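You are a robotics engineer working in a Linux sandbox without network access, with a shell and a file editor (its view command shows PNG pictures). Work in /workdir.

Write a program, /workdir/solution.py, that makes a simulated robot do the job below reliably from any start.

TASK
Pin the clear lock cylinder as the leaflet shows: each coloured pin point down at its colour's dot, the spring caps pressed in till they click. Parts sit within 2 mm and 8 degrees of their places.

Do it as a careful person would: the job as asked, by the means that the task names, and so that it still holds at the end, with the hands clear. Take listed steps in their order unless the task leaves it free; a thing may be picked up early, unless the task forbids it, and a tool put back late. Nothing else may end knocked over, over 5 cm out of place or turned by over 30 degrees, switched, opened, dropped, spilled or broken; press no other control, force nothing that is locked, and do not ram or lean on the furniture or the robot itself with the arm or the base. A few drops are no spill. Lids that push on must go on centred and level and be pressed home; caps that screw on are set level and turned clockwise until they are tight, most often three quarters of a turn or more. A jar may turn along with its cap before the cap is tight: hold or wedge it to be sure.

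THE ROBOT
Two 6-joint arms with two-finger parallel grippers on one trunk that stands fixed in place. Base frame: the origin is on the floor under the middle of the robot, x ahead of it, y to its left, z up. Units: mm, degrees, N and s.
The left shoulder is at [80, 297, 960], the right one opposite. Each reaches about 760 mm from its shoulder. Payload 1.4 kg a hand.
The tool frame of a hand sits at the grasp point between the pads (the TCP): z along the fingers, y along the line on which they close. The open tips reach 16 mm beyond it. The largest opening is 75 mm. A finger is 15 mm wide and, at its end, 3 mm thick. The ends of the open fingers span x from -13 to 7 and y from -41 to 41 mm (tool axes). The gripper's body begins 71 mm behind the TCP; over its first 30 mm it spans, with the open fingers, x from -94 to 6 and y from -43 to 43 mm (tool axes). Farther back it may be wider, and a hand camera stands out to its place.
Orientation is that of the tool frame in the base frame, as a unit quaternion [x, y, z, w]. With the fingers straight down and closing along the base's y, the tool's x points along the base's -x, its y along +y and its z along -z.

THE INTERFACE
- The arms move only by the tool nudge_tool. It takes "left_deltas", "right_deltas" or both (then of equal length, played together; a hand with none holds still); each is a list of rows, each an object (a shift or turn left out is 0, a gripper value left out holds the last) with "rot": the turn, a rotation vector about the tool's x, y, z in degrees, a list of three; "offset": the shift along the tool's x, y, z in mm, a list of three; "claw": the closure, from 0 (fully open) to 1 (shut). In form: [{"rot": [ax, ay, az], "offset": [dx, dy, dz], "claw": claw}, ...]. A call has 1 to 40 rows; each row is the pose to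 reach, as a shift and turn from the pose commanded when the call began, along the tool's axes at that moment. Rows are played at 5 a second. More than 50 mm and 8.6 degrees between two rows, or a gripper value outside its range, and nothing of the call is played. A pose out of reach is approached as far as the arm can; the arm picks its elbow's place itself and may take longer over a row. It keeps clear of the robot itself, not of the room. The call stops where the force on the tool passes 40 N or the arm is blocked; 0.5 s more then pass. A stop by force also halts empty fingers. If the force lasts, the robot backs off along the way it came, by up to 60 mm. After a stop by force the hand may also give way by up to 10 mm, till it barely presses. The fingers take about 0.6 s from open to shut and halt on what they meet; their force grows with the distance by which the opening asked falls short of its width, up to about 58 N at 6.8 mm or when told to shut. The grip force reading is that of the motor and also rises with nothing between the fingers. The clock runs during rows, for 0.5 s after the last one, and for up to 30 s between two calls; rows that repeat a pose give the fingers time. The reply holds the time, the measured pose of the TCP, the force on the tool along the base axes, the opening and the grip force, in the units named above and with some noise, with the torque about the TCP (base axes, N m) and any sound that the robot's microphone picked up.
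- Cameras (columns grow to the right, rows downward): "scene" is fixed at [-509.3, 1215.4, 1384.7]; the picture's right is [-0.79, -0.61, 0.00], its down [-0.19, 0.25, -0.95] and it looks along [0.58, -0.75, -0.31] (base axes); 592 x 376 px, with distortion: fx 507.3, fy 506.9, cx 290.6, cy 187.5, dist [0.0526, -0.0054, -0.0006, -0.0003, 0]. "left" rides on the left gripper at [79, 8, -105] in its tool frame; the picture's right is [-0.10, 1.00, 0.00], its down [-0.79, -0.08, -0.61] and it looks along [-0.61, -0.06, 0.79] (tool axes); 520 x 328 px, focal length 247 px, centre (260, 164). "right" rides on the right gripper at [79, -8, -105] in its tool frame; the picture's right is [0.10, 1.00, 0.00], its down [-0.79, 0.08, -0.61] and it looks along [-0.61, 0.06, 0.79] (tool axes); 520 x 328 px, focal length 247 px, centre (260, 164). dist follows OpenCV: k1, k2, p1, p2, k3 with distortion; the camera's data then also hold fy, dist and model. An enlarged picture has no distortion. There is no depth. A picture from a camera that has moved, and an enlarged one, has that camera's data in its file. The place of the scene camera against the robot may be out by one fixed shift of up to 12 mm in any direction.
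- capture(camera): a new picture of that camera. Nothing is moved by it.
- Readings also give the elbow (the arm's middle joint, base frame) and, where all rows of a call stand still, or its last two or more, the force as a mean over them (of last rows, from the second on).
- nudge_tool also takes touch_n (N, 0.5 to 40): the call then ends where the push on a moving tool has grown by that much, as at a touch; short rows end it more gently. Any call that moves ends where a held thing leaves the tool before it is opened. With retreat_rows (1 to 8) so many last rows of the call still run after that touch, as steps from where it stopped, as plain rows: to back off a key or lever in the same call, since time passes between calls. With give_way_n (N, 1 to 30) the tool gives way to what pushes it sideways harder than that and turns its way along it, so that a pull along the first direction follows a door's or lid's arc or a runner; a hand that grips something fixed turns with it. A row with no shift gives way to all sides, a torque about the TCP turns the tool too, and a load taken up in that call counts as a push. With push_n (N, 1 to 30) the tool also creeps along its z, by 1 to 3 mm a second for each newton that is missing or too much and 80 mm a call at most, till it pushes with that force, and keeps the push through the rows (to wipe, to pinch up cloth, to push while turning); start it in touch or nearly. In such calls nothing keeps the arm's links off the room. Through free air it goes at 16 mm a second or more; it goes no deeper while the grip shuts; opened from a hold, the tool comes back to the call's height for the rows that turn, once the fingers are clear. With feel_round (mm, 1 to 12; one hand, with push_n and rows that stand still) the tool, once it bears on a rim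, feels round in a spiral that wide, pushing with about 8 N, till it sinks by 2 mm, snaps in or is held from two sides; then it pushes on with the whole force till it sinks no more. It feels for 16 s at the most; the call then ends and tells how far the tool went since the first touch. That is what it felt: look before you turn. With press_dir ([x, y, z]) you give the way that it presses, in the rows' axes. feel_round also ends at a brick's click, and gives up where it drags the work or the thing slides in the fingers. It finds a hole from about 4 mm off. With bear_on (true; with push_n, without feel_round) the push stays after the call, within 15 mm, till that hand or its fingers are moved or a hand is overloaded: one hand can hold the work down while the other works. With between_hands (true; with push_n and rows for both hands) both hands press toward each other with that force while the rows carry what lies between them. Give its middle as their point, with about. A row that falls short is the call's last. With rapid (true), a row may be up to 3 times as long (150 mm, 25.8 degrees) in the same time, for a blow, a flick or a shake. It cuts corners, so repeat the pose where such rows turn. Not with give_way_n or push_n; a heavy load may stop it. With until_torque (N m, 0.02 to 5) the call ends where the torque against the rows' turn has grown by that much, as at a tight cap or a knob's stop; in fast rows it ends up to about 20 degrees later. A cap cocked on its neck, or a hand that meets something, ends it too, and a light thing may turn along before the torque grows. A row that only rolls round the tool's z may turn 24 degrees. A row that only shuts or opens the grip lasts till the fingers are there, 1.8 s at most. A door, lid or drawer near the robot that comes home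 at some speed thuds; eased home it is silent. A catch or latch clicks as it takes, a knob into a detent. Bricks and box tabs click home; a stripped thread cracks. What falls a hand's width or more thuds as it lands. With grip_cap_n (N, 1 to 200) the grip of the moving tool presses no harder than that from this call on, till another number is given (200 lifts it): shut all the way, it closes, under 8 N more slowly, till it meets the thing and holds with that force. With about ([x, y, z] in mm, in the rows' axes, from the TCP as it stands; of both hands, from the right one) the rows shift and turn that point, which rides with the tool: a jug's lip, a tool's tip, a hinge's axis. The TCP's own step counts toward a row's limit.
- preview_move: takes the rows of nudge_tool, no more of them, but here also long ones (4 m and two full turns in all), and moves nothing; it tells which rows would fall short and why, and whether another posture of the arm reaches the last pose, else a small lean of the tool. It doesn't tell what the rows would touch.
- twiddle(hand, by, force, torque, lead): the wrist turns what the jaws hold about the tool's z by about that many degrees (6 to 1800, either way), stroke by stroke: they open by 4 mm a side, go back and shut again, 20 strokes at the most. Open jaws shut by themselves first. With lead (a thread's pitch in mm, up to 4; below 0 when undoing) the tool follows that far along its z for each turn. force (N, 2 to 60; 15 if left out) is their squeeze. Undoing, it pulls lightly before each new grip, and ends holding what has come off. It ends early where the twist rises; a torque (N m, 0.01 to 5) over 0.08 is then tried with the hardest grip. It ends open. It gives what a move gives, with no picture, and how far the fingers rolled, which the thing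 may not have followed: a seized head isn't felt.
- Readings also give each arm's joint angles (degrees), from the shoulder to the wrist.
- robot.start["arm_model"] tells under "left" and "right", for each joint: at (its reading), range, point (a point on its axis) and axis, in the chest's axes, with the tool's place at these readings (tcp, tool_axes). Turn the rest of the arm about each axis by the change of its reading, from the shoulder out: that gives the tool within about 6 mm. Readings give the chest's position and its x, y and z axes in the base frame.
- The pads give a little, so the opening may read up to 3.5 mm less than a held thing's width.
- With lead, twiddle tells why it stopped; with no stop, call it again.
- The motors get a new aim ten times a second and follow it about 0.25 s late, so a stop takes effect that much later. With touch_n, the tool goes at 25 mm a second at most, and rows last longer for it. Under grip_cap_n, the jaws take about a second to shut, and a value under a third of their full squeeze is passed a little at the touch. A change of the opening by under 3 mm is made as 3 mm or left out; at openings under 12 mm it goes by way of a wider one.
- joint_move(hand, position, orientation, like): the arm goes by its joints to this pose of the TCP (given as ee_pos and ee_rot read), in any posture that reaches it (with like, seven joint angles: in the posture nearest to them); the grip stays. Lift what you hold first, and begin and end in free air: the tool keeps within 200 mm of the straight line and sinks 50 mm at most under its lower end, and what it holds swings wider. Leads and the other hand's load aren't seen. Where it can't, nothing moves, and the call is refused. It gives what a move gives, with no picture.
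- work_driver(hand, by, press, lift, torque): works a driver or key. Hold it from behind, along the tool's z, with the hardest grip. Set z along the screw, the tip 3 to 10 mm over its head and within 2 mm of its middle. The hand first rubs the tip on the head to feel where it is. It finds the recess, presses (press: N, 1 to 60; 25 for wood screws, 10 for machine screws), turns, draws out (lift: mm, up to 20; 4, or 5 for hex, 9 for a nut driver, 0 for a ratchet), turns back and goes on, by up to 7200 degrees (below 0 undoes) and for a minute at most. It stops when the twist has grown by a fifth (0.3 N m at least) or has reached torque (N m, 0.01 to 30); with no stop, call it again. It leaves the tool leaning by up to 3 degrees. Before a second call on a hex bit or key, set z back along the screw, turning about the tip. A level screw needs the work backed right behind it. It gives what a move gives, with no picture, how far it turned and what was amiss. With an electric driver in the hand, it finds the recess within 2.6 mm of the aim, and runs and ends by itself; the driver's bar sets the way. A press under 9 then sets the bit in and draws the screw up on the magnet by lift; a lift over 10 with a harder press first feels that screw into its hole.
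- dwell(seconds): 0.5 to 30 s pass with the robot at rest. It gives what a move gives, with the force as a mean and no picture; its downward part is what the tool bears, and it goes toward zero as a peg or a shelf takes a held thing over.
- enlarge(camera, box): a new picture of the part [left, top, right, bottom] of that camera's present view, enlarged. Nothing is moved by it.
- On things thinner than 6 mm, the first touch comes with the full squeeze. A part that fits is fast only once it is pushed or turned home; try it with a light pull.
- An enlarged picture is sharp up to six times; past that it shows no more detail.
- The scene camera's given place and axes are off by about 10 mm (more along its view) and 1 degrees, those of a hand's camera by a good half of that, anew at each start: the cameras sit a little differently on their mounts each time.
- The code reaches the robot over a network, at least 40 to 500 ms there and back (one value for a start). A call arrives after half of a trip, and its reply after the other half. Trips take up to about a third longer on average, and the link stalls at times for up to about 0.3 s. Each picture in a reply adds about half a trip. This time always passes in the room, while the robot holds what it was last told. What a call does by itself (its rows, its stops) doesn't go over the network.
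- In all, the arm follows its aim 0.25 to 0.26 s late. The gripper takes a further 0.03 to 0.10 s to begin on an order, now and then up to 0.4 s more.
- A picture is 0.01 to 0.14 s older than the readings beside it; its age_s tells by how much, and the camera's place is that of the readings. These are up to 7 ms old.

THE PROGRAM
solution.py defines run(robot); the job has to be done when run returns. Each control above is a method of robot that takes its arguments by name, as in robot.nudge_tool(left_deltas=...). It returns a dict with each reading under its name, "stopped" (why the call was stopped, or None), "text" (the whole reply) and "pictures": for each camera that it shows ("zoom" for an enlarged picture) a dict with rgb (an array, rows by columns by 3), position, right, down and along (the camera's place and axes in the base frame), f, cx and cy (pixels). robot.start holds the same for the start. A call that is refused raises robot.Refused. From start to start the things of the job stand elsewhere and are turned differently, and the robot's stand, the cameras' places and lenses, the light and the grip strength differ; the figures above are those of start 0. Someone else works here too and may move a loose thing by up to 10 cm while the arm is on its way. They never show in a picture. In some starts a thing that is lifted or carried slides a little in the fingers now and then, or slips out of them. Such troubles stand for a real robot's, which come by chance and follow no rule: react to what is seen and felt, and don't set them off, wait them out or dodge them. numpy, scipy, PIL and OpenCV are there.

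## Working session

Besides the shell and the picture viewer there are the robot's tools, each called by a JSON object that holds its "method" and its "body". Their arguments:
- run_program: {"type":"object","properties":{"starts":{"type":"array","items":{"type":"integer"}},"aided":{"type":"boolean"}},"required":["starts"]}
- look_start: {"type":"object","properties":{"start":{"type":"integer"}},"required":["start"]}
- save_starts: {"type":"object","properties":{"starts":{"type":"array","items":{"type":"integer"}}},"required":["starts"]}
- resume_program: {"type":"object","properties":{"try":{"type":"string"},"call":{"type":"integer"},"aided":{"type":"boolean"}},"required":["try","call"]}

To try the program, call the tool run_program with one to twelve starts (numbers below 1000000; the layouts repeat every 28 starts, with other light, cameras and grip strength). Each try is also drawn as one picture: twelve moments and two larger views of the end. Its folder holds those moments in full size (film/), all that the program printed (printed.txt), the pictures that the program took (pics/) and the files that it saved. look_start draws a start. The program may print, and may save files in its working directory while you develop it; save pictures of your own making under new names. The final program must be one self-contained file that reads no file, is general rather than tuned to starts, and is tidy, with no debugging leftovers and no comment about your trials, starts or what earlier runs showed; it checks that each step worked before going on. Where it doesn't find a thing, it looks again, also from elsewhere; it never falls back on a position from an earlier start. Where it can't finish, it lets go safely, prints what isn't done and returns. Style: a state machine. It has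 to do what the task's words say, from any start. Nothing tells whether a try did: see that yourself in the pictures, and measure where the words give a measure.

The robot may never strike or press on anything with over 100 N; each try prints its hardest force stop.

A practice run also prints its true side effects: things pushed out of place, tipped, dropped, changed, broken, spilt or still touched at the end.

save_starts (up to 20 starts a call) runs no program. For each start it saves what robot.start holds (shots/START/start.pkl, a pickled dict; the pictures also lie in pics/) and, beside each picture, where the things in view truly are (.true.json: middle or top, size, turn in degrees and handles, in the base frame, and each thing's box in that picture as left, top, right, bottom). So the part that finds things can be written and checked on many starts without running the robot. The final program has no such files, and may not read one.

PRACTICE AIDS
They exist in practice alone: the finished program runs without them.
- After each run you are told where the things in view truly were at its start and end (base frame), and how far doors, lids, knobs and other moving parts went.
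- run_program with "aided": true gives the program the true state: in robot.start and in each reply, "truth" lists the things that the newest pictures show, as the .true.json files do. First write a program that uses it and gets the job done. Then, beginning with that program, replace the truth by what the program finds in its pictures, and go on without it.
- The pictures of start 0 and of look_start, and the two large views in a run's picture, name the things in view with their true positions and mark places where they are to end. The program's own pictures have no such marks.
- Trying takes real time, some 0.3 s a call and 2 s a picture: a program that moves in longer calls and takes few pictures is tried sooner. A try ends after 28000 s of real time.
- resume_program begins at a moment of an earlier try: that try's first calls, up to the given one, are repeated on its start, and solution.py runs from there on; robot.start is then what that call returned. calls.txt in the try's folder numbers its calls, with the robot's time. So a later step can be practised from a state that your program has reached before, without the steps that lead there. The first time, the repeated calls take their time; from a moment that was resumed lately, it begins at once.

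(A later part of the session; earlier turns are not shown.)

```bash
cd /workdir; cat src/f_find.py
```

```text
# ---------------------------------------------------------------- finding the parts

TINTS = dict(red=(1, .38, .35), yellow=(1, .87, .3), green=(.48, 1, .57), orange=(1, .63, .33),
             blue=(.35, .54, 1), purple=(.79, .48, 1), driver=(1, .93, .86), cap=(1, .78, .35))
CRISP = 10000
SIGHTS = dict(core=((120, 100), (10, 80)), key=((170, 90), (40, 90)))     # close-ups: where, how wide


def complex_of(pixels):
    return np.ascontiguousarray(pixels, np.float32).view(np.complex64)[..., 0]


def pixels_of(numbers):
    return np.ascontiguousarray(numbers, np.complex64)[..., None].view(np.float32)


def grain(view):
    """How the edges run in a picture, as doubled angles; near CRISP in size where one stands out."""
    image = np.sqrt(view.smooth())
    field = ((cv2.Sobel(image, -1, 1, 0) + 1j * cv2.Sobel(image, -1, 0, 1))**2).sum(2)
    field = pixels_of(field / (np.abs(field) + 4 + .2 * cv2.blur(np.abs(field), (9, 9))))
    return (CRISP * (cv2.blur(field, (45, 45)) - cv2.GaussianBlur(field, (0, 0), .8))).astype(np.int16)


@functools.cache
def stencil(kind):
    """A turned part's outline: points and steps (along it, to its side, toward the eye), and
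    for each the end that must face the eye for it to show."""
    profile, rows = PROFILES[kind], []
    if kind == 'cap':
        rows += [(z, side, 2, 0, 2, 0, 0) for z in range(1, 20, 2) for side in (-3, 0, 3)]
        rows += [(31.5, side, 7, 5, 0, 0, 0) for side in (-3.5, 0, 3.5)]
        profile = profile[2:]
    for (z, radius), (end, other) in zip(profile, profile[1:]):
        count = min(int((end - z) / 3), 12)
        rows += [(z + s * (end - z), side * (radius + s * (other - radius)), 0,
                  (end - z) / count, side * (other - radius) / count, 0, 0)
                 for s in (np.arange(count) + .5) / max(count, 1) for side in (-1, 1)]
    rims = dict(driver=[(.8, 5.5, -1), (19.2, 5.5, 1)], cap=[(20, 5.5, -9), (36.2, 7.8, 1)],
                core=[(1, 24, -1), (128, 28, 0), (146, 28, 1)])
    for z, radius, end in rims.get(kind, [(1.5, 4, -1), (profile[-1][0] - .4, 5.8, 1)]):
        count = 12 if radius < 10 else 24
        for a in (np.arange(count) + .5) * 2 * np.pi / count:
            out = radius * np.array([np.cos(a), np.sin(a)])
            rows.append((z, *out, 0, *(out[::-1] * (-1, 1) * 2 * np.pi / count), end * (a > np.pi)))
    rows = np.array(rows, np.float32)
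    rows[:, 0] -= profile[-1][0] / 2
    return rows[:, :3].T, rows[:, 3:6].T, rows[:, 6]


def out_of_sight(points, eye):
    return screened(points, eye, [RACK_BLOCK])


def in_sight(view, points, margin=8, hidden=out_of_sight):
    seen = view.shows(view.project(points), margin)
    seen[seen] = ~hidden(points[seen], view.eye)
    return seen


def likeness(views, grains, kind, middles, axes):
    """For each pose of a part, how well its outline matches the views that show it (about 0 to 1)."""
    if len(middles) > 2000:
        return np.concatenate([likeness(views, grains, kind, middles[k:k + 2000], axes[k:k + 2000])
                               for k in range(0, len(middles), 2000)])
    points, steps, ends = stencil(kind)
    total, count = np.zeros(len(middles)), np.full(len(middles), .7)
    for view, field in zip(views, grains):
        seen = in_sight(view, middles)
        middle, axis = middles[seen], axes[seen]
        side = unit(np.cross(axis, view.eye - middle))
        centre = complex_of(view.project(middle))[:, None]
        spans = np.stack([axis, side, np.cross(side, axis)], 1)
        depths = ((spans @ view.camera[:3, 2]) * view.scale(middle)[:, None] / view.f).astype(np.float32)
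        spans = (complex_of(view.project(middle[:, None] + spans)) - centre) * (1 + depths)
        at = spans @ points / (1 + depths @ points)
        along = spans @ steps - at * (depths @ steps)
        facing = np.sign(((view.eye - middle) * axis).sum(1))[:, None]
        along *= (ends == 0) | (ends == facing)
        length = np.abs(along) + 1e-6
        found = complex_of(sample(field, pixels_of(centre + at))) / CRISP
        total[seen] += ((found * along.conj()**2).real / length).sum(1) / length.sum(1)
        count[seen] += 1
    return total / count * (1.2 if kind == 'cap' else 1)


def terrain(points):
    """The height of what a small part would rest on under each point."""
    height = ground(points).astype(float)
    for local, boxes in ((points, [*HOLDER_BLOCKS, RACK_BLOCK]), (Lock.from_kit(points), [PLINTH])):
        for box in boxes:
            height[((local[..., :2] > box[:2]) & (local[..., :2] < box[3:5])).all(-1)] = box[5]
    return height


def resting(kind, spots, yaws, slopes):
    """Middles and axes of a part that lies at the spots, sloping more or less over any step."""
    part = Part(kind, pose())
    along, radii = part.balls()[:, 2] - part.length / 2, part.balls()[:, 3]
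    flat = np.stack([np.cos(yaws), np.sin(yaws), 0 * yaws], -1)
    under = terrain(spots[:, None] + 1.2 * along[:, None] * flat[:, None])
    rise = (under[:, -1] - under[:, 0]) * slopes + radii[-1] - radii[0]
    axes = unit(flat + rise[:, None] / (along[-1] - along[0] + 5) * EZ)
    return np.c_[spots[:, :2], (under + radii - along * axes[:, 2:]).max(1)], axes


def sunk(kind, middles, axes):
    """How far each pose would have the part stuck in the bench or a fixture, or an end afloat."""
    part, upright = Part(kind, pose()), np.abs(axes[:, 2]) > .98
    balls = np.tile(part.balls()[[[0, 1], [3, 4]]], (len(middles), 1, 1, 1))
    balls[..., :3] = middles[:, None, None] + (balls[..., 2:3] - part.length / 2) * axes[:, None, None]
    room = np.sort(clearance(balls, far=8))
    afloat = np.where(upright, room[:, 0], room[:, 1] - 6 * np.abs(axes[:, 2]))
    in_holder = upright & (norm(middles[:, None, :2] - HOLDERS).min(1) < 2)
    return (np.maximum(-room[:, 0] - 1.2, 0) + np.maximum(afloat - 1.5, 0) / 2) * ~in_holder


def peaks(points, scores, apart, count):
    """Indices of the best points that keep a distance from each other."""
    order, found = np.argsort(-scores)[:20000], []
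    while len(order) and len(found) < count:
        found.append(order[0])
        order = order[norm(points[order] - points[order[0]]) > apart]
    return np.array(found, int)


def climb(score, middles, axes, shift, tilt, rng, draws):
    """Improves each pose by ever finer random steps; returns the poses and their scores."""
    rows = np.arange(len(middles))
    for width in .65**np.arange(6):
        steps = width * rng.normal(size=(2, len(rows), draws, 3))
        steps[:, :, 0] = 0
        moved, tilted = middles[:, None] + shift * steps[0], unit(axes[:, None] + tilt * steps[1])
        scores = score(moved.reshape(-1, 3), tilted.reshape(-1, 3)).reshape(-1, draws)
        best = scores.argmax(1)
        middles, axes = moved[rows, best], tilted[rows, best]
    return middles, axes, scores.max(1)


def busy_spots(views, grains, spots):
    """Those of the spots round which the views show edges that run in several directions."""
    total, count = np.zeros(len(spots)), np.full(len(spots), .3)
    for view, field in zip(views, grains):
        field = field / np.float32(CRISP)
        mixed = cv2.blur(norm(field), (35, 35)) - norm(cv2.blur(field, (35, 35)))
        seen = in_sight(view, spots)
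        total[seen] += sample(mixed, view.project(spots[seen]))
        count[seen] += 1
    return spots[total / count > .045]


def white_of(view):
    """The colour that the grey mat has in a view."""
    pixels = view.project(np.mgrid[-150:130:12, -290:330:12, MAT_Z:MAT_Z + 1].reshape(3, -1).T)
    mat = sample(view.rgb, pixels)[view.shows(pixels)] + 1.
    mat = mat / mat.max(1, keepdims=True)
    mat = mat[mat.min(1) > .75]
    return np.median(mat, 0) if len(mat) > 5 else np.ones(3)


def tints(views, clouds, hidden=out_of_sight):
    """The colour of each cloud of points, brightness aside; glare counts for little."""
    total = np.full((len(clouds), 3), 1e-6)
    for view in views:
        rgb = sample(view.rgb, view.project(clouds)) + 1.
        weight = np.interp(rgb.max(2), (15, 60, 240, 254), (.03, 1, 1, .03))
        weight *= in_sight(view, clouds.reshape(-1, 3), 2, hidden).reshape(weight.shape)
        rgb /= white_of(view)
        total += (rgb * (weight / rgb.max(2))[..., None]).sum(1)
    return total / total.max(1, keepdims=True)


def discord(views, kind, middles, axes, hidden=out_of_sight):
    """How far the colour that the views show at each pose is from the kind's own."""
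    cloud = np.random.default_rng(0).uniform(-2.5, 2.5, (16, 3))
    seen = 1 - tints(views, (middles + (PROFILES[kind][-1][0] / 2 - 7) * axes)[:, None] + cloud, hidden)
    wanted = 1 - np.array(TINTS[kind])
    depth = np.clip(seen @ wanted / (wanted @ wanted), *((0, 2.5) if kind == 'driver' else (.5, 1.4)))
    return norm(seen - depth[:, None] * wanted)


class Search:
    """Looks for loose parts in a set of views."""

    def __init__(self, views):
        self.views, self.rng = views, np.random.default_rng(0)
        self.fine = [grain(view) for view in views]
        self.coarse = [cv2.GaussianBlur(field, (0, 0), 1.8) for field in self.fine]

    def score(self, kind, middles, axes):
        unlikely = 0
        if kind != 'core':
            perched = (terrain(middles) > MAT_Z) & (axes[:, 2] < .98)
            unlikely = .05 * sunk(kind, middles, axes) + .07 * perched
        return likeness(self.views, self.fine, kind, middles, axes) - unlikely

    def lying(self, kind, spots, turns, count):
        """The most promising ways for a part to lie at the spots."""
        grains = [cv2.GaussianBlur(field, (0, 0), 5) for field in self.fine] if kind == 'core' else self.coarse
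        tried = []
        for some in np.array_split(spots, 1 + len(spots) * turns // 20000):
            yaws = (np.arange(turns) + self.rng.random((len(some), 1))) * 2 * np.pi / turns
            poses = resting(kind, np.repeat(some, turns, 0), yaws.ravel(), self.rng.uniform(.3, 1.6, yaws.size))
            scores = likeness(self.views, grains, kind, *poses)
            tried.append([values[np.argsort(-scores)[:4000]] for values in (*poses, scores)])
        middles, axes, scores = map(np.concatenate, zip(*tried))
        best = peaks(middles + 6 * axes, scores, 6, count)
        return middles[best], axes[best]

    def refine(self, kind, middles, axes, shift, tilt):
        """The best few of many rough poses, made exact, as (score, part)."""
        score = functools.partial(self.score, kind)
        for draws, kept in ((30, 20), (150, 12)):
            middles, axes, scores = climb(score, middles, axes, shift, tilt, self.rng, draws)
            if kind != 'core':
                scores -= 1.2 * np.maximum(discord(self.views, kind, middles, axes) - .06, 0)
            best = peaks(middles + 6 * axes, scores, 4, kept)
            middles, axes, scores = middles[best], axes[best], scores[best]
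        return [(value, Part.at(kind, middle, axis)) for value, middle, axis in zip(scores, middles, axes)]

    def small(self, kinds, spots):
        """Candidates for pins and caps at the spots, as (score, part)."""
        spots, found, lying = busy_spots(self.views, self.fine, spots), [], {}
        for kind in kinds if len(spots) else []:
            length = PROFILES[kind][-1][0]
            shape = kind if kind == 'cap' else 'driver' if length < 24 else 'orange'
            if shape not in lying:
                lying[shape] = self.lying(shape, spots, *((18, 250) if kind == 'cap' else (9, 60)))
            middles, axes = lying[shape]
            if kind in PIN_LENGTH:
                middles, axes = np.tile(middles, (2, 1)), np.vstack([axes, -axes])
            found += self.refine(kind, middles, axes, 2, np.array([.15, .15, .25]))
            middles = np.c_[spots[:, :2], ground(spots) + length / 2]
            axes = np.tile(-EZ if kind == 'cap' else EZ, (len(spots), 1))
            best = peaks(middles, likeness(self.views, self.coarse, kind, middles, axes), 8, 30)
            found += self.refine(kind, middles[best], axes[best], np.array([1, 1, 0]), 0)
        return found

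    def stowed(self):
        """Candidates for the key in its stand, the core in its cradle and caps in their rack."""
        parts = [Part(kind, pose(ALONG_BORE, at)) for kind, at in STOWED.items()]
        parts += [Part('cap', pose(at=(x, y, RACK_Z - CAP_SHANK))) for x, y in RACK]
        fits = [part.fit(self.views, np.diag([.5, .5, .5, 1, 1, 1])**2) for part in parts]
        return [(share - .25, part) for part, share in fits]

    def core(self, spots):
        """Candidates for the core, each rolled so that its mark lies where the views show red."""
        middles, axes = self.lying('core', spots, 48, 100)
        middles, axes = np.vstack([middles, middles - 18 * axes]), np.tile(axes, (2, 1))
        rolls = np.array([pose(turn(roll * EZ)) for roll in range(-100, 101, 2)])
        stripe, found = np.array([(0, 28, z, 0) for z in range(133, 144)], float), []
        for score, core in self.refine('core', middles, axes, 3, .07)[:4]:
            seen = tints(self.views, carried(core.frame @ rolls, stripe)[..., :3])
            redness = seen[:, 0] - seen[:, 1] + .5 * seen[:, 2]
            redness -= cv2.blur(redness, (1, 15)).ravel()
            core = Part('core', core.frame @ rolls[redness.argmax()])
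            core, share = core.fit(self.views, np.diag([1.5, 1.5, 1.5, 2, 2, 4])**2)
            found.append(((score + share + redness.max()) / 3.2, core))
        return found

    def candidates(self, kinds, middle, reach):
        """Candidates for parts of these kinds within reach of a place."""
        fine, coarse = (spots[norm((spots - middle)[:, :2]) < reach] for spots in map(bench_spots, (3, 6)))
        found = self.stowed() + self.small([kind for kind in kinds if kind in TINTS], fine)
        return found + self.core(coarse[coarse[:, 1] < -40]) if 'core' in kinds else found


def bench_spots(step):
    return np.mgrid[BENCH_FRONT - 30:150:step, -520:470:step, 18:19].reshape(3, -1).T.astype(float)


def sights_of(part):
    """The close-ups that a part is measured in, as (point, span)."""
    return [(part.tip + z * part.axis, span)
            for z, span in SIGHTS.get(part.kind, [(part.length / 2, part.length + 20)])]


def refit(part, views, shift, hidden=screened):
    """Fits a part that may be off by shift mm, keeping it on what it stands or lies on."""
    def fit(guess, *doubt):
        return guess.fit(views, np.diag(doubt)**2, hidden=hidden)

    if not part.small:
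        return fit(part, shift, shift / 2, shift, .5, 1, 2)
    if abs(part.axis[2]) > .98:
        return fit(part, shift, shift, .2, .3, .3, .1)
    leaning = fit(part, shift, .7, shift, 3, 3 * shift, .1)
    if abs(part.axis[2]) > .25 or np.ptp(terrain(apply(part.frame, part.balls()[:, :3]))):
        return leaning
    middles, axes = resting(part.kind, part.middle[None], np.radians([heading(part.axis)]), 1)
    flat = fit(Part.at(part.kind, middles[0], axes[0]), shift, .2, shift, .7, 3 * shift, .1)
    return flat if flat[1] > leaning[1] - .08 else leaning


def best_fit(part, fit, guesses, good):
    """What fit(guess, shift) makes of a part's pose or, where that is clearly better, of other guesses."""
    def merit(result):
        found, share = result
        return share - min(.002 * (angle(found.axis, part.axis) + norm(found.middle - part.middle)), .05)

    usual = fit(part, 1.5)
    if usual[1] > good:
        return usual
    results = [fit(guess, 2.5) for guess in guesses]
    for kept in (5, 3, 2):
        results += [fit(found, 1.5) for found, _ in sorted(results, key=merit)[-kept:]]
    best = max(results, key=merit)
    return best if merit(best) > merit(usual) + .04 else usual


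def confirm(part, views, rods):
    """The part as close-ups show it near the place where it is thought to be, or None."""
    def hidden(points, eye):
        return screened(points, eye) | behind_rods(points, eye, rods)

    def fit(guess, shift):
        ways = [guess] + [guess.reversed()] * (part.kind in PIN_LENGTH)
        return max((refit(way, views, shift, hidden) for way in ways), key=lambda result: result[1])

    middle, yaws = pose(at=part.middle), (-12, 12) if part.small and abs(part.axis[2]) < .98 else ()
    steps = [(*turn(a * EZ) @ (far, 0, 0), 0, 0, yaw)
             for far, yaw in [(4, 0), (8, 0), *[(4, yaw) for yaw in yaws]] for a in range(0, 360, 60)]
    found, share = best_fit(part, fit, [part.moved(middle @ twist(step) @ inv(middle)) for step in steps], .72)
    off_colour = part.kind in PIN_LENGTH and discord(views, part.kind, found.middle[None], found.axis) > .25
    return found if share > .5 and not off_colour else None


def fit_in_hand(held, tool, views):
    """A held part's pose in the tool's frame, or None; it may have slid and turned between the pads."""
    def fit(guess, shift):
        axes, doubt = np.kron(np.eye(2), guess.frame[:3, :3]), np.diag([shift, .6, shift, 1, 4, 1])
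        found, share = guess.moved(tool).fit(views, axes.T @ doubt**2 @ axes, apply(inv(guess.frame), 9 * EZ))
        return found.moved(inv(tool)), share

    pads = pose(at=9 * EZ)
    slips = [(x, 0, z, 0, tilt, 0) for tilt in (0, -6, 6, -12, 12, -20, 20, -30, 30, -42, 42)
             for x, z in ((-2, -1.5), (2, 1.5))] + [(x, 0, .7 * x, 0, 0, 0) for x in (-10, -6, 6, 10)]
    found, share = best_fit(held, fit, [held.moved(pads @ twist(slip) @ inv(pads)) for slip in slips],
                            .78 if held.small else .62)
    # One picture tells little of a small part's distance from the camera.
    sight = unit(9 * EZ - apply(inv(tool), views[0].eye))
    farther = (apply(found.frame @ inv(held.frame), 9 * EZ) - 9 * EZ) @ sight
    return found.moved(pose(at=-.7 * held.small * farther * sight)) if share > .4 else None


def seen_in_lock(part, views):
    """Whether the views show a pin or cap in its place, through the clear housing."""
    def plated(points, eye):
        x0, y0, _, x1, y1, top = TOWER
        plates = (x0, y0, top - 2, x1, y1, top), (x0, y0, 0, x1, y0 + 2, top), (x0, y1 - 2, 0, x1, y1, top)
        return behind(Lock.from_kit(points), Lock.from_kit(eye), plates)

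    def but_top(points, eye):
        return plated(points, eye) | (points[:, 2] < points[:, 2].max() - 2.5)

    found, share = part.moved(Lock.frame).fit(views, np.diag([.3, .3, .8, .3, .3, 1])**2, hidden=but_top)
    if part.kind not in PIN_LENGTH:
        return share > .55 and discord(views, part.kind, found.middle[None], found.axis, plated)[0] < .22
    patch = found.tip + found.length * EZ + np.random.default_rng(0).uniform(-1, 1, (30, 3)) * (3, 1, 0)
    on, beside = (np.log(tints(views, np.array([patch - far * EY, patch + far * EY]), plated)) for far in (2, 9))
    hue = np.log(TINTS[part.kind]) - np.log(TINTS[part.kind]).mean()
    return share > .3 and (on - beside).mean(0) @ hue > .25 * hue @ hue


def dot_colours(views):
    """The colours of the dots in the chambers' order, and by how much that beats the next best."""
    disc = np.random.default_rng(0).uniform(-2.3, 2.3, (20, 3)) * (1, 1, 0)
    seen = unit(1 - tints(views, Lock.to_kit([(DOT_X, y, DOT_Z) for y in CHAMBERS])[:, None] + disc))
    ranked = sorted((sum(norm(dot - unit(1 - np.array(TINTS[colour]))) for dot, colour in zip(seen, order)),
                     order) for order in itertools.permutations(PIN_LENGTH))
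    return ranked[0][1], ranked[1][0] - ranked[0][0]


def overlap(a, b):
    ours, theirs = (carried(part.frame, part.balls()) for part in (a, b))
    return (norm(ours[:, None, :3] - theirs[:, :3]) < .65 * (ours[:, 3:] + theirs[:, 3])).any()


def select(candidates, wanted, known, least):
    """The best candidates that fill the wanted numbers of each kind without overlapping."""
    wanted, chosen = collections.Counter(wanted), []
    for score, part in sorted(candidates, key=lambda entry: -entry[0] - .08 * (entry[1].kind == 'cap')):
        if score > least and wanted[part.kind] and not any(overlap(part, other) for other in known + chosen):
            wanted[part.kind] -= 1
            chosen.append(part)
    return chosen
```

```bash
cd /workdir; cat src/g_plan.py; cat src/e_parts.py
```

```text
# ---------------------------------------------------------------- choosing grips and viewpoints

Grip = collections.namedtuple('Grip', 'frame width cost')
Stand = collections.namedtuple('Stand', 'cost tool gap')
Plan = collections.namedtuple('Plan', 'cost arm grip pick site')
EASY, HOPELESS = 14, 70                     # costs of plans


def pinch(axes, on_part, on_pads):
    """The tool's pose that brings a point between the pads to a point of the part."""
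    return pose(axes, np.subtract(on_part, axes @ on_pads))


@functools.cache
def grips(kind):
    """The ways to hold a part, as tool poses in its frame."""
    found, level = [], ALONG_BORE.T
    if kind == 'core':
        for tilt, lean in itertools.product(range(0, 60, 10), range(-40, 41, 8)):
            cost = abs(tilt - 35) / 20 + abs(lean) / 20
            found += [Grip(pinch(level @ attitude(way, tilt, lean), z * EZ, (-3, 0, 2)), width, cost + extra)
                      for way, z, width, extra in ((90, 140, 56, 5), (90, 144, 56, 7), (90, 104, 49.4, 0),
                                                   (90, 85, 49.4, 0), (-90, 75, 49.4, 0))]
    elif kind == 'key':
        for slant, tilt, deep in itertools.product((30, 35, 40), range(15, 55, 5), (8, 10)):
            axes = level @ attitude(0, tilt, slant)
            shoulder = ((0, 12.3, KEY_SHOULDER) - BOW) @ axes[:, 1]
            found.append(Grip(pinch(axes, BOW + (shoulder - BOW_R) / 2 * axes[:, 1], (0, 0, deep)),
                              shoulder + BOW_R, deep / 2 + abs(tilt - 25) / 20))
    else:
        top, width = PROFILES[kind][-1][0], 2 * PROFILES[kind][-2][1]
        ways = [(tilt, 0, top - down, width, (5 - min(down, 5))**2 / 5 + abs(tilt - 25) / 25)
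                for tilt in range(-110, 151, 5) for down in (1, 3, 5, 8)[:4 - (kind == 'cap')]]
        ways += [(0, lean, top / 2, top, 3) for lean in (-90, 90)]
        if kind == 'cap':
            ways += [(side * tilt, 0, z, 10.2, 2) for side in (-1, 1) for tilt in (70, 90, 110) for z in (7, 12)]
        else:
            ways += [(tilt, lean, top - 3, width + 4, abs(lean) / 2)
                     for tilt in range(30, 61, 5) for lean in (-40, -30, -20, 20, 30, 40)]
        found += [Grip(pinch(attitude(0, tilt, lean), z * EZ, (1, 0, 9 + shallow)), across, cost + shallow)
                  for tilt, lean, z, across, cost in ways for shallow in (0, 2, 4)]
    return found


SPINS = np.array([pose(turn([0, 0, a])) for a in range(0, 360, 10)])


class Site:
    """Where a part is taken or let go: its poses there (one will do), and the way in and out."""

    def __init__(self, name, frames, approach, costs=0, hole=None):
        self.name, self.frames, self.approach = name, np.array(frames), np.array(approach)
        self.costs, self.hole = np.array(costs), hole
        self.stands = {}

    def tools(self, arm, holds):
        """The tool's poses, and what they cost, for each of a stack of holds on the part."""
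        tools, costs = self.frames @ holds[:, None], self.costs
        if self.name == 'hole':
            sink = sink_of(holds)[:, None]
            tools[..., 2, 3] -= sink
            costs = costs + np.where(sink > 5, (10 - sink)**2 / 3, np.inf)
        return tools, costs + posture_cost(arm, tools, self.approach)

    def stand(self, arm, grip, rods):
        """The best pose and opening of the hand here, for one grip."""
        key = arm, grip.frame.tobytes()
        if key not in self.stands:
            (tools,), (costs,) = self.tools(arm, grip.frame[None])
            self.stands[key] = best_stand(tools, costs, self.approach, grip.width, rods)
        return self.stands[key]


def mouth_of(hole):
    """The mouth of a chamber or, counting on from those, of a hole in the caps' rack."""
    if hole < len(CHAMBERS):
        return Lock.to_kit((LOCK_X, CHAMBERS[hole], LOCK_TOP))
    return np.array([*RACK[hole - len(CHAMBERS)], RACK_Z], float)


def seat_of(kind, short=0):
    """The pose of core or key when it is so many millimetres short of home."""
    return Lock.frame @ pose(ALONG_BORE, SEATED[kind] - short * EY)


def hole_site(hole):
    return Site('hole', shifted(SPINS, mouth_of(hole)), 24 * EZ, hole=hole)


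def bore_site(kind):
    """Core and key are carried in only so far; the fingers push them the rest of the way."""
    shorts = dict(core=(50, 68), key=(6, 14))[kind]
    return Site('bore', [seat_of(kind, short) for short in shorts],
                (TRAVEL[kind] + 14 - shorts[0]) * seat_of(kind)[:3, 2], (0, 1))


def site_of(part):
    """The place where a part is; a driver may be taken by either end."""
    if not part.small:
        return Site('mat', [part.frame], 45 * EZ)
    ways = [part] + [part.reversed()] * (part.kind == 'driver')
    return Site('mat', np.vstack([way.frame @ SPINS for way in ways]), 30 * EZ)


def free_places(kind, rods, count, rng):
    """Poses in which a part could lie on the mat with room all round it, its grips facing up."""
    spots = rng.uniform((BOARD[0] + 45, BOARD[2] + 45, 0), (BOARD[1] - 45, BOARD[3] - 45, 0), (3000, 3))
    middles, axes = resting(kind, spots, rng.uniform(-np.pi, np.pi, len(spots)), 1)
    length, radius = PROFILES[kind][-1]
    line = middles[:, None] + np.linspace(-.5, .5, 7)[:, None] * length * axes[:, None]
    line[..., 2] = MAT_Z + radius + 8
    room = clearance(np.dstack([line, np.zeros(line.shape[:2])]), rods, FIXTURES[:-1], far=50)
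    free = (room > radius + 12) & (terrain(line) == MAT_Z).all(1)
    frames = np.array([Part.at(kind, *place).frame for place in zip(middles[free], axes[free][:count])])
    return frames.reshape(-1, 4, 4) @ pose(turn(-90 * EZ * (kind != 'core')))


def refuge(kind, rods, rng):
    """Where a held part can be put down: the key in its stand, any other on the mat."""
    if kind == 'key':
        return Site('mat', [pose(ALONG_BORE, STOWED[kind])], 45 * EZ)
    frames = free_places(kind, rods, 200 if kind == 'core' else 30, rng)
    if kind != 'core':
        upright = [pose(at=(*frame[:2, 3], MAT_Z)) for frame in frames]
        frames = np.vstack([frame @ SPINS[::3] for frame in (*frames, *upright)])
    return Site('mat', frames, 40 * EZ)


def reach_of(grip):
    """How far a small part that stands upright reaches below the fingers."""
    balls = carried(grip, hand_balls(0)[:16])
    return (balls[..., 2] - balls[..., 3]).min(-1)


def sink_of(grip):
    """How deep into a hole the part is taken before it is let go."""
    return np.minimum(reach_of(grip) - 1.5, 10)


def posture_cost(arm, tools, approach):
    """For a stack of poses, each reached by a straight approach: infinite where out of reach."""
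    cost = 0
    for share in (0, 1):
        q = arm.solve(shifted(tools, share * approach))
        room = np.minimum(joint_room(q), np.nan_to_num(q[..., 2] - 22) / 2)
        cost = cost + np.where(room > 3, np.maximum(14 - room, 0)**2 / 30
                               + (q[..., 0] / 62)**8 + (q[..., 4] / 40)**2 + (q[..., 5] / 90)**2, np.inf)
    for tool in arm.shunned:
        alike = np.interp((tools * tool)[..., :3, :3].sum((-1, -2)), (2.7, 3), (0, 1))
        cost = cost + 10 * alike * (norm((tools - tool)[..., :3, 3]) < 45)
    return cost


def backed(tools, height):
    """Poses drawn back upward in the pads' own plane, so that the fingers clear what is between them."""
    tools = tools.copy()
    tools[..., :3, 3] += height * unit(EZ - tools[..., 2:3, 1] * tools[..., :3, 1])
    return tools


def opened(tools, by):
    """Poses raised so that the lower finger, opened by so much, is no lower than when shut."""
    tools = tools.copy()
    tools[..., 2, 3] += by / 2 * np.abs(tools[..., 2, 1])
    return tools


def best_stand(tools, costs, approach, width, rods):
    """The cheapest of the tool's poses once crowding is counted, with the opening to use."""
    hopeful = np.argsort(costs)[:min(40, np.isfinite(costs).sum())]
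    best = Stand(np.inf, None, None)
    for spare, extra in ((10, 0), (6, 3)) if width else ((0, 0),):
        if len(hopeful) and costs.min() + extra < best.cost:
            gap, there = min(width + spare, FULL_GAP), opened(tools[hopeful], spare * (width < 45))
            sweep = np.array([shifted(there, share * approach) for share in (0, .3, 1)]
                             + [backed(there, share * approach[2]) for share in (.4, 1)])
            room = clearance(carried(sweep, hand_balls(gap)), rods, far=6).min(0)
            total = costs[hopeful] + extra + np.interp(room, (-.81, -.8, .5, 1.5, 3, 5), (1e9, 40, 13, 6, 2, 0))
            if total.min() < min(best.cost, 1e3):
                best = Stand(total.min(), tools[hopeful[total.argmin()]], gap)
    return best


def best_plan(arms, kind, source, target, rods, limit):
    """The cheapest way to take a part from site to site, if there is one under the limit."""
    options, best = grips(kind), None
    holds, own = np.array([grip.frame for grip in options]), np.array([grip.cost for grip in options])
    first, second = (np.array([site.tools(arm, holds)[1].min(1) for arm in arms]) for site in (source, target))
    least = own + first + second
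    for which, k in zip(*np.unravel_index(np.argsort(least, None), least.shape)):
        if least[which, k] >= limit - .5:
            break
        arm, grip = arms[which], options[k]
        pick = source.stand(arm, grip, rods)
        if grip.cost + pick.cost + second[which, k] < limit:
            cost = grip.cost + pick.cost + target.stand(arm, grip, rods).cost
            if cost < limit:
                best, limit = Plan(cost, arm, grip, pick, target), cost
    return best


def relay_plan(arms, kind, source, target, rods, limit, rng):
    """A plan to lay a part down where it can be taken better; its cost is that of both legs."""
    best = None
    for attempt in range(40):
        stops = Site('mat', free_places(kind, rods, 4 + 80 // (1 + attempt), rng), source.approach)
        onward = best_plan([arms[attempt % 2]], kind, stops, target, rods, min(limit, 25))
        if onward:
            stop = site_of(Part(kind, onward.pick.tool @ inv(onward.grip.frame)))
            first = best_plan(arms, kind, source, stop, rods, limit - onward.cost)
            if first:
                limit = first.cost + onward.cost
                best = first._replace(cost=limit)
        if best and best.cost < 3 * attempt + 12:
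            break
    return best


def best_touch(arms, point, approach, rods):
    """An arm, a tool pose and a point of the shut fingers with which to press on a point."""
    if approach[2]:
        pad, choices = (4.5, 0, FINGER_TIP), itertools.product(range(-60, 61, 10), range(5, 50, 5), [0])
    else:
        pad, choices = (-1, 4, 8), itertools.product((-15, 0, 15), range(0, 55, 5), range(0, 30, 5))
    choices = np.array(list(choices))
    tools = np.array([pinch(attitude(*choice), point, pad) for choice in choices])
    stands = {arm: best_stand(tools, posture_cost(arm, tools, approach) + np.abs(choices) @ (.02, .15, .05),
                              approach, 0, rods) for arm in arms}
    arm = min(arms, key=lambda arm: stands[arm].cost + 3 * (arm is not arms[0]))
    if stands[arm].tool is None:
        raise Trouble('no hand can press there')
    return arm, stands[arm].tool, np.array(pad)


@functools.cache
def glances():
    """Tool axes, each with a direction in the picture's free half and a share of the distance."""
    draws = np.random.default_rng(0).uniform((-170, -30, -45, -.6, -.42, .9),
                                             (170, 80, 45, .6, -.2, 1.5), (5000, 6))
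    return (np.array([attitude(*draw[:3]) for draw in draws]),
            unit(np.c_[draws[:, 3:5], np.ones(len(draws))]), draws[:, 5])


def viewpoint(arm, point, distance, fault, rods, room=18):
    """Joint readings from which the camera sees a point; fault(eyes) rates the camera's places."""
    axes, sights, shares = glances()
    eyes = point - np.einsum('nij,nj->ni', axes @ arm.lens[:3, :3], sights) * shares[:, None] * distance
    tools = np.tile(np.eye(4), (len(axes), 1, 1))
    tools[:, :3, :3], tools[:, :3, 3] = axes, eyes - axes @ arm.lens[:3, 3]
    q = arm.solve(tools)
    cost = fault(eyes) + 20 * shares + np.abs(q - arm.q).max(1) / 12 + (q[:, 4] / 25)**2
    fit = (joint_room(q) > 5) & (q[:, 2] > 35) & (q[:, 2] < 150) & (tools[:, 2, 3] > 70)
    order = np.nonzero(fit)[0][np.argsort(cost[fit])]
    for some in np.array_split(order, 1 + len(order) // 40) if len(order) else []:
        free = clearance(carried(tools[some], hand_balls(arm.gap)), rods, far=room + 1) > room
        if free.any():
            return q[some[free.argmax()]]
    raise Trouble(f'the {arm.name} camera finds no place to look from')


def vantages(arms, spots, weights, count, rng):
    """Arms and joint readings from which, taken together, the spots are seen best from above."""
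    options = []
    for arm in arms:
        draws = rng.uniform((-140, -30, -20, -230, -480), (140, 15, 20, 50, 480), (2500, 5))
        tools = np.array([pose(attitude(*draw[:3]), (*draw[3:], 180)) for draw in draws])
        q = arm.solve(tools)
        view = copy.deepcopy(arm.wide)
        view.hide([apply(inv(arm.lens), hull) for hull in hand_hulls(0, 4)])
        for k in np.nonzero((joint_room(q) > 5) & (q[:, 2] > 40) & (q[:, 2] < 140))[0]:
            view.camera = tools[k] @ arm.lens
            seen = view.shows(view.project(spots), 15) & ~screened(spots, view.eye, [RACK_BLOCK])
            options.append((arm, q[k], view.eye, seen * unit(view.eye - spots)[:, 2]**4))
    chosen = []
    for _ in range(count):
        best = max(options, key=lambda option: weights @ option[3])
        weights = weights * (1 - .6 * best[3])
        options = [option for option in options if norm(option[2] - best[2]) > 90]
        chosen.append(best)
    return [option[:2] for option in sorted(chosen, key=lambda o: (o[0].name, o[1][5] > 0, o[2][1]))]
# ---------------------------------------------------------------- the loose parts
# A part's frame lies at the end that goes in first; z runs to its other end. For core and key,
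# y is the side that must be up.

PROFILES = {colour: [(0, 2.5), (4, 6), (length - .8, 6), (length, 5.2)]
            for colour, length in PIN_LENGTH.items()}
PROFILES.update(driver=[(0, 4.5), (1.5, 6), (18.5, 6), (20, 4.5)],
                cap=[(0, 5.1), (20, 5.1), (20.9, 6), (26, 6), (26, 8), (36, 8), (37, 7)],
                core=[(0, 22), (2.5, 24.7), (128, 24.7), (128, 28), (146, 28)])
CAP_SHANK = 26
COIL_R, COIL_PITCH, COILS, WIRE_R = 4.7, 3.23, 6, .55
STOWED = dict(key=(KEY_X, -82, 44.8), core=(CRADLE_X, -131, 40.2))
SEATED = dict(key=(LOCK_X, 98.4, 58.8), core=(LOCK_X, 104.2, 58.8))
TRAVEL = dict(core=128, key=140)            # from the first touch to the seat
NOSE = dict(core=(0, 0, 0), key=(0, -10, 0))
BUTT = dict(core=(0, 17, 146), key=(0, -4.7, 199.5))
SHEAR_Z, CAP_HOME_Z = 83, 104.1
KEYWAY = (3.6, -18.3, 8.3)                  # half width, floor and roof
KEY_HALF, KEY_SHOULDER, KEY_LENGTH = 3, 140, 199.5
BOW, BOW_R = np.array([0, -4.7, 172.5]), 27
KEY_LINES = [((-17.4, 6), (-17.4, 140)), ((6.8, 122), (6.8, 140)), ((12.3, 140), (12.3, 151)),
             ((-21.7, 140), (12.3, 140)), ((-17.4, 6), (-13, 0)), ((-13, 0), (-7.4, 0)),
             ((-7.4, 0), (-1.4, 6))]
ALONG_BORE = turn([90, 0, 0])


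def round_edges(profile, eye):
    """The rims and flanks of a turned part that an eye sees."""
    edges = Edges()
    corners = np.array([(profile[0][0], 0), *profile, (profile[-1][0], 0)], float)
    normals = unit(np.diff(corners, axis=0))[:, ::-1] * (-1, 1)
    facing = np.arctan2(eye[1], eye[0])

    def outward(a):
        return np.stack([np.cos(facing + a), np.sin(facing + a), 0 * a], -1)

    for k, (z, radius) in enumerate(corners[1:-1]):
        out = outward(np.linspace(0, 2 * np.pi, int(14 + 1.5 * radius), endpoint=False))
        edges.add(z * EZ + radius * out, np.cross(EZ, out),
                  [up * EZ + side * out for up, side in normals[k:k + 2]])
    for (z, radius), (end, next_radius) in zip(profile, profile[1:]):
        if radius == next_radius and norm(eye[:2]) > radius:
            for out in outward(np.arccos(radius / norm(eye[:2])) * np.array([-1, 1])):
                edges.line(z * EZ + radius * out, end * EZ + radius * out,
                           int(min(end - z, 20 + (end - z) / 2) / 1.5), [eye])
    return unhidden(edges.facing(eye), profile, eye)


def unhidden(rows, profile, eye):
    """Those edges that a turned body doesn't hide from the eye."""
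    heights, radii = np.transpose(profile)
    ahead = rows[:, :1] + unit(eye - rows[:, :1]) * radii.max() * np.linspace(.1, 5, 30)[:, None]
    return rows[~(norm(ahead[..., :2]) < np.interp(ahead[..., 2], heights, radii, 0, 0) - .15).any(1)]


def cap_edges(eye):
    """The brass plug, and the near side of its spring, which is wound left-handed."""
    edges, plug = Edges(), PROFILES['cap'][1:]
    turns = np.linspace(0, COILS, 14 * COILS)[:, None]
    out = np.cos(2 * np.pi * turns) * EX - np.sin(2 * np.pi * turns) * EY
    wire = COIL_R * out + (WIRE_R + COIL_PITCH * turns) * EZ
    along = COIL_PITCH * EZ - 2 * np.pi * COIL_R * np.cross(EZ, out)
    near = out @ unit(eye * (1, 1, 0)) > -.3
    for side in (-WIRE_R, WIRE_R):
        edges.add((wire + side * unit(np.cross(along, eye - wire)))[near], along[near], [eye])
    return np.vstack([round_edges(plug, eye), unhidden(edges.facing(eye), plug, eye)])


def core_edges(eye):
    edges, (half, floor, roof) = Edges(), KEYWAY
    slot = [(-half, floor, 146), (half, floor, 146), (half, roof, 146), (-half, roof, 146)]
    for a, b, count in zip(slot, slot[1:] + slot, (5, 20, 5, 20)):
        edges.line(a, b, count, [EZ])
    for side in (-1, 1):
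        edges.line((1.5 * side, 28, 132), (1.5 * side, 28, 144), 12, [EY])
    return np.vstack([round_edges(PROFILES['core'], eye), edges.facing(eye)])


def key_edges(eye):
    """The key's outline, but for its cuts, which differ from lock to lock."""
    edges, side = Edges(), np.sign(eye[0]) * EX
    for a, b in KEY_LINES:
        count = 4 + int(norm(np.subtract(a, b)) / 4)
        edges.line(KEY_HALF * side + (0, *a), KEY_HALF * side + (0, *b), count, [side])
    edges.circle(KEY_HALF * side + BOW + 13 * EZ, 7, side, 20)
    a = np.radians(np.arange(-135, 136, 6))[:, None]
    out = np.cos(a) * EZ + np.sin(a) * EY
    for face in (side, -side):
        edges.add(KEY_HALF * face + BOW + BOW_R * out, np.cross(EX, out), [face, out])
    for (a, b), out in zip(KEY_LINES[1:3] + KEY_LINES[5:], (EY, EY, -EZ, EY - EZ)):
        edges.line((0, *a) - KEY_HALF * side, (0, *b) - KEY_HALF * side, 6, [out])
    return edges.facing(eye)


class Part:
    """A part and its pose: in the kit's frame while loose, the tool's while held, then the lock's."""

    def __init__(self, kind, frame):
        self.kind, self.frame = kind, frame
        self.small = kind not in ('core', 'key')
        self.length = KEY_LENGTH if kind == 'key' else PROFILES[kind][-1][0]

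    @classmethod
    def at(cls, kind, middle, axis):
        part = cls(kind, pose(turn([0, 0, heading(axis) + 90]) @ turn([angle(axis, EZ), 0, 0]), middle))
        part.frame = shifted(part.frame, -part.length / 2 * part.axis)
        return part

    @property
    def axis(self):
        return self.frame[:3, 2]

    @property
    def tip(self):
        return self.frame[:3, 3]

    @property
    def middle(self):
        return self.tip + self.length / 2 * self.axis

    def moved(self, frame):
        return Part(self.kind, frame @ self.frame)

    def reversed(self):
        return Part.at(self.kind, self.middle, -self.axis)

    def edges(self, eye):
        special = dict(core=core_edges, key=key_edges, cap=cap_edges).get(self.kind)
        return special(eye) if special else round_edges(PROFILES[self.kind], eye)

    def rods(self):
        if self.kind == 'key':
            return ([(apply(self.frame, BOW), self.frame[:3, 0], KEY_HALF, BOW_R)]
                    + [(apply(self.frame, (0, y, 75)), self.axis, 75, 4) for y in (-13, -5, 3)])
        profile = PROFILES[self.kind]
        return [(self.tip + (z + end) / 2 * self.axis, self.axis, (end - z) / 2, max(radius, other))
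                for (z, radius), (end, other) in zip(profile, profile[1:]) if end > z]

    def balls(self):
        """Balls that roughly fill the part, in its own frame."""
        if self.kind == 'key':
            return np.array([(0, y, z, 4) for y in (-13, 3) for z in range(4, 200, 12)]
                            + [(0, -28, BOW[2], 4)])
        profile = np.array(PROFILES[self.kind])
        return np.array([(0, 0, z, np.interp(z, *profile.T))
                         for z in np.linspace(profile[1, 1], self.length - profile[-2, 1], 5)])

    def fit(self, views, spread, about=None, hidden=screened):
        """The part moved to match the views, and the share of its edges that were found.

        spread is the covariance of its shift and turn in its own axes, about a point of it.
        """
        pivot = pose(at=self.length / 2 * EZ if about is None else about)
        if self.small:
            spread = block_diag(spread[:5, :5], 25**2)

        def stepped(x):
            return self.frame @ pivot @ twist([*x[:5], 0] if self.small else x) @ inv(pivot)

        def spun(spin):
            def tried(x):
                return stepped(x) @ pose(turn(self.small * (spin + x[5]) * EZ))

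            def outline(eye, x, view):
                rows = self.edges(eye)
                return rows[~hidden(apply(tried(x), rows[:, 0]), view.eye)]

            x, _, share = fit_edges(views, outline, lambda x, view: inv(view.camera) @ tried(x), spread, slack=.9)
            return Part(self.kind, stepped(x)), share

        return max(map(spun, range(0, 360, 72 if self.kind == 'cap' else 360)), key=lambda fit: fit[1])


def rods_of(parts):
    return [rod for part in parts for rod in part.rods()]


def in_chamber(kind, k):
    """A pin or cap as it sits in a chamber once the key is in."""
    z = SHEAR_Z - PIN_LENGTH.get(kind, 0) if kind != 'cap' else CAP_HOME_Z
    return Part(kind, pose(at=(LOCK_X, CHAMBERS[k], z)))


def squared(held):
    """A part, given in the tool's frame, as the shutting pads centre it and turn it square."""
    if not held.small:
        return held
    along = np.clip((9 * EZ - held.tip) @ held.axis, 0, held.length)
    pinched = held.tip + along * held.axis
    axis = unit(held.axis * ((0, 1, 0) if abs(held.axis[1]) > .9 else (1, 0, 1)))
    return Part(held.kind, pose(swing(held.axis, axis), pinched * (1, 0, 1)) @ shifted(held.frame, -pinched))
```

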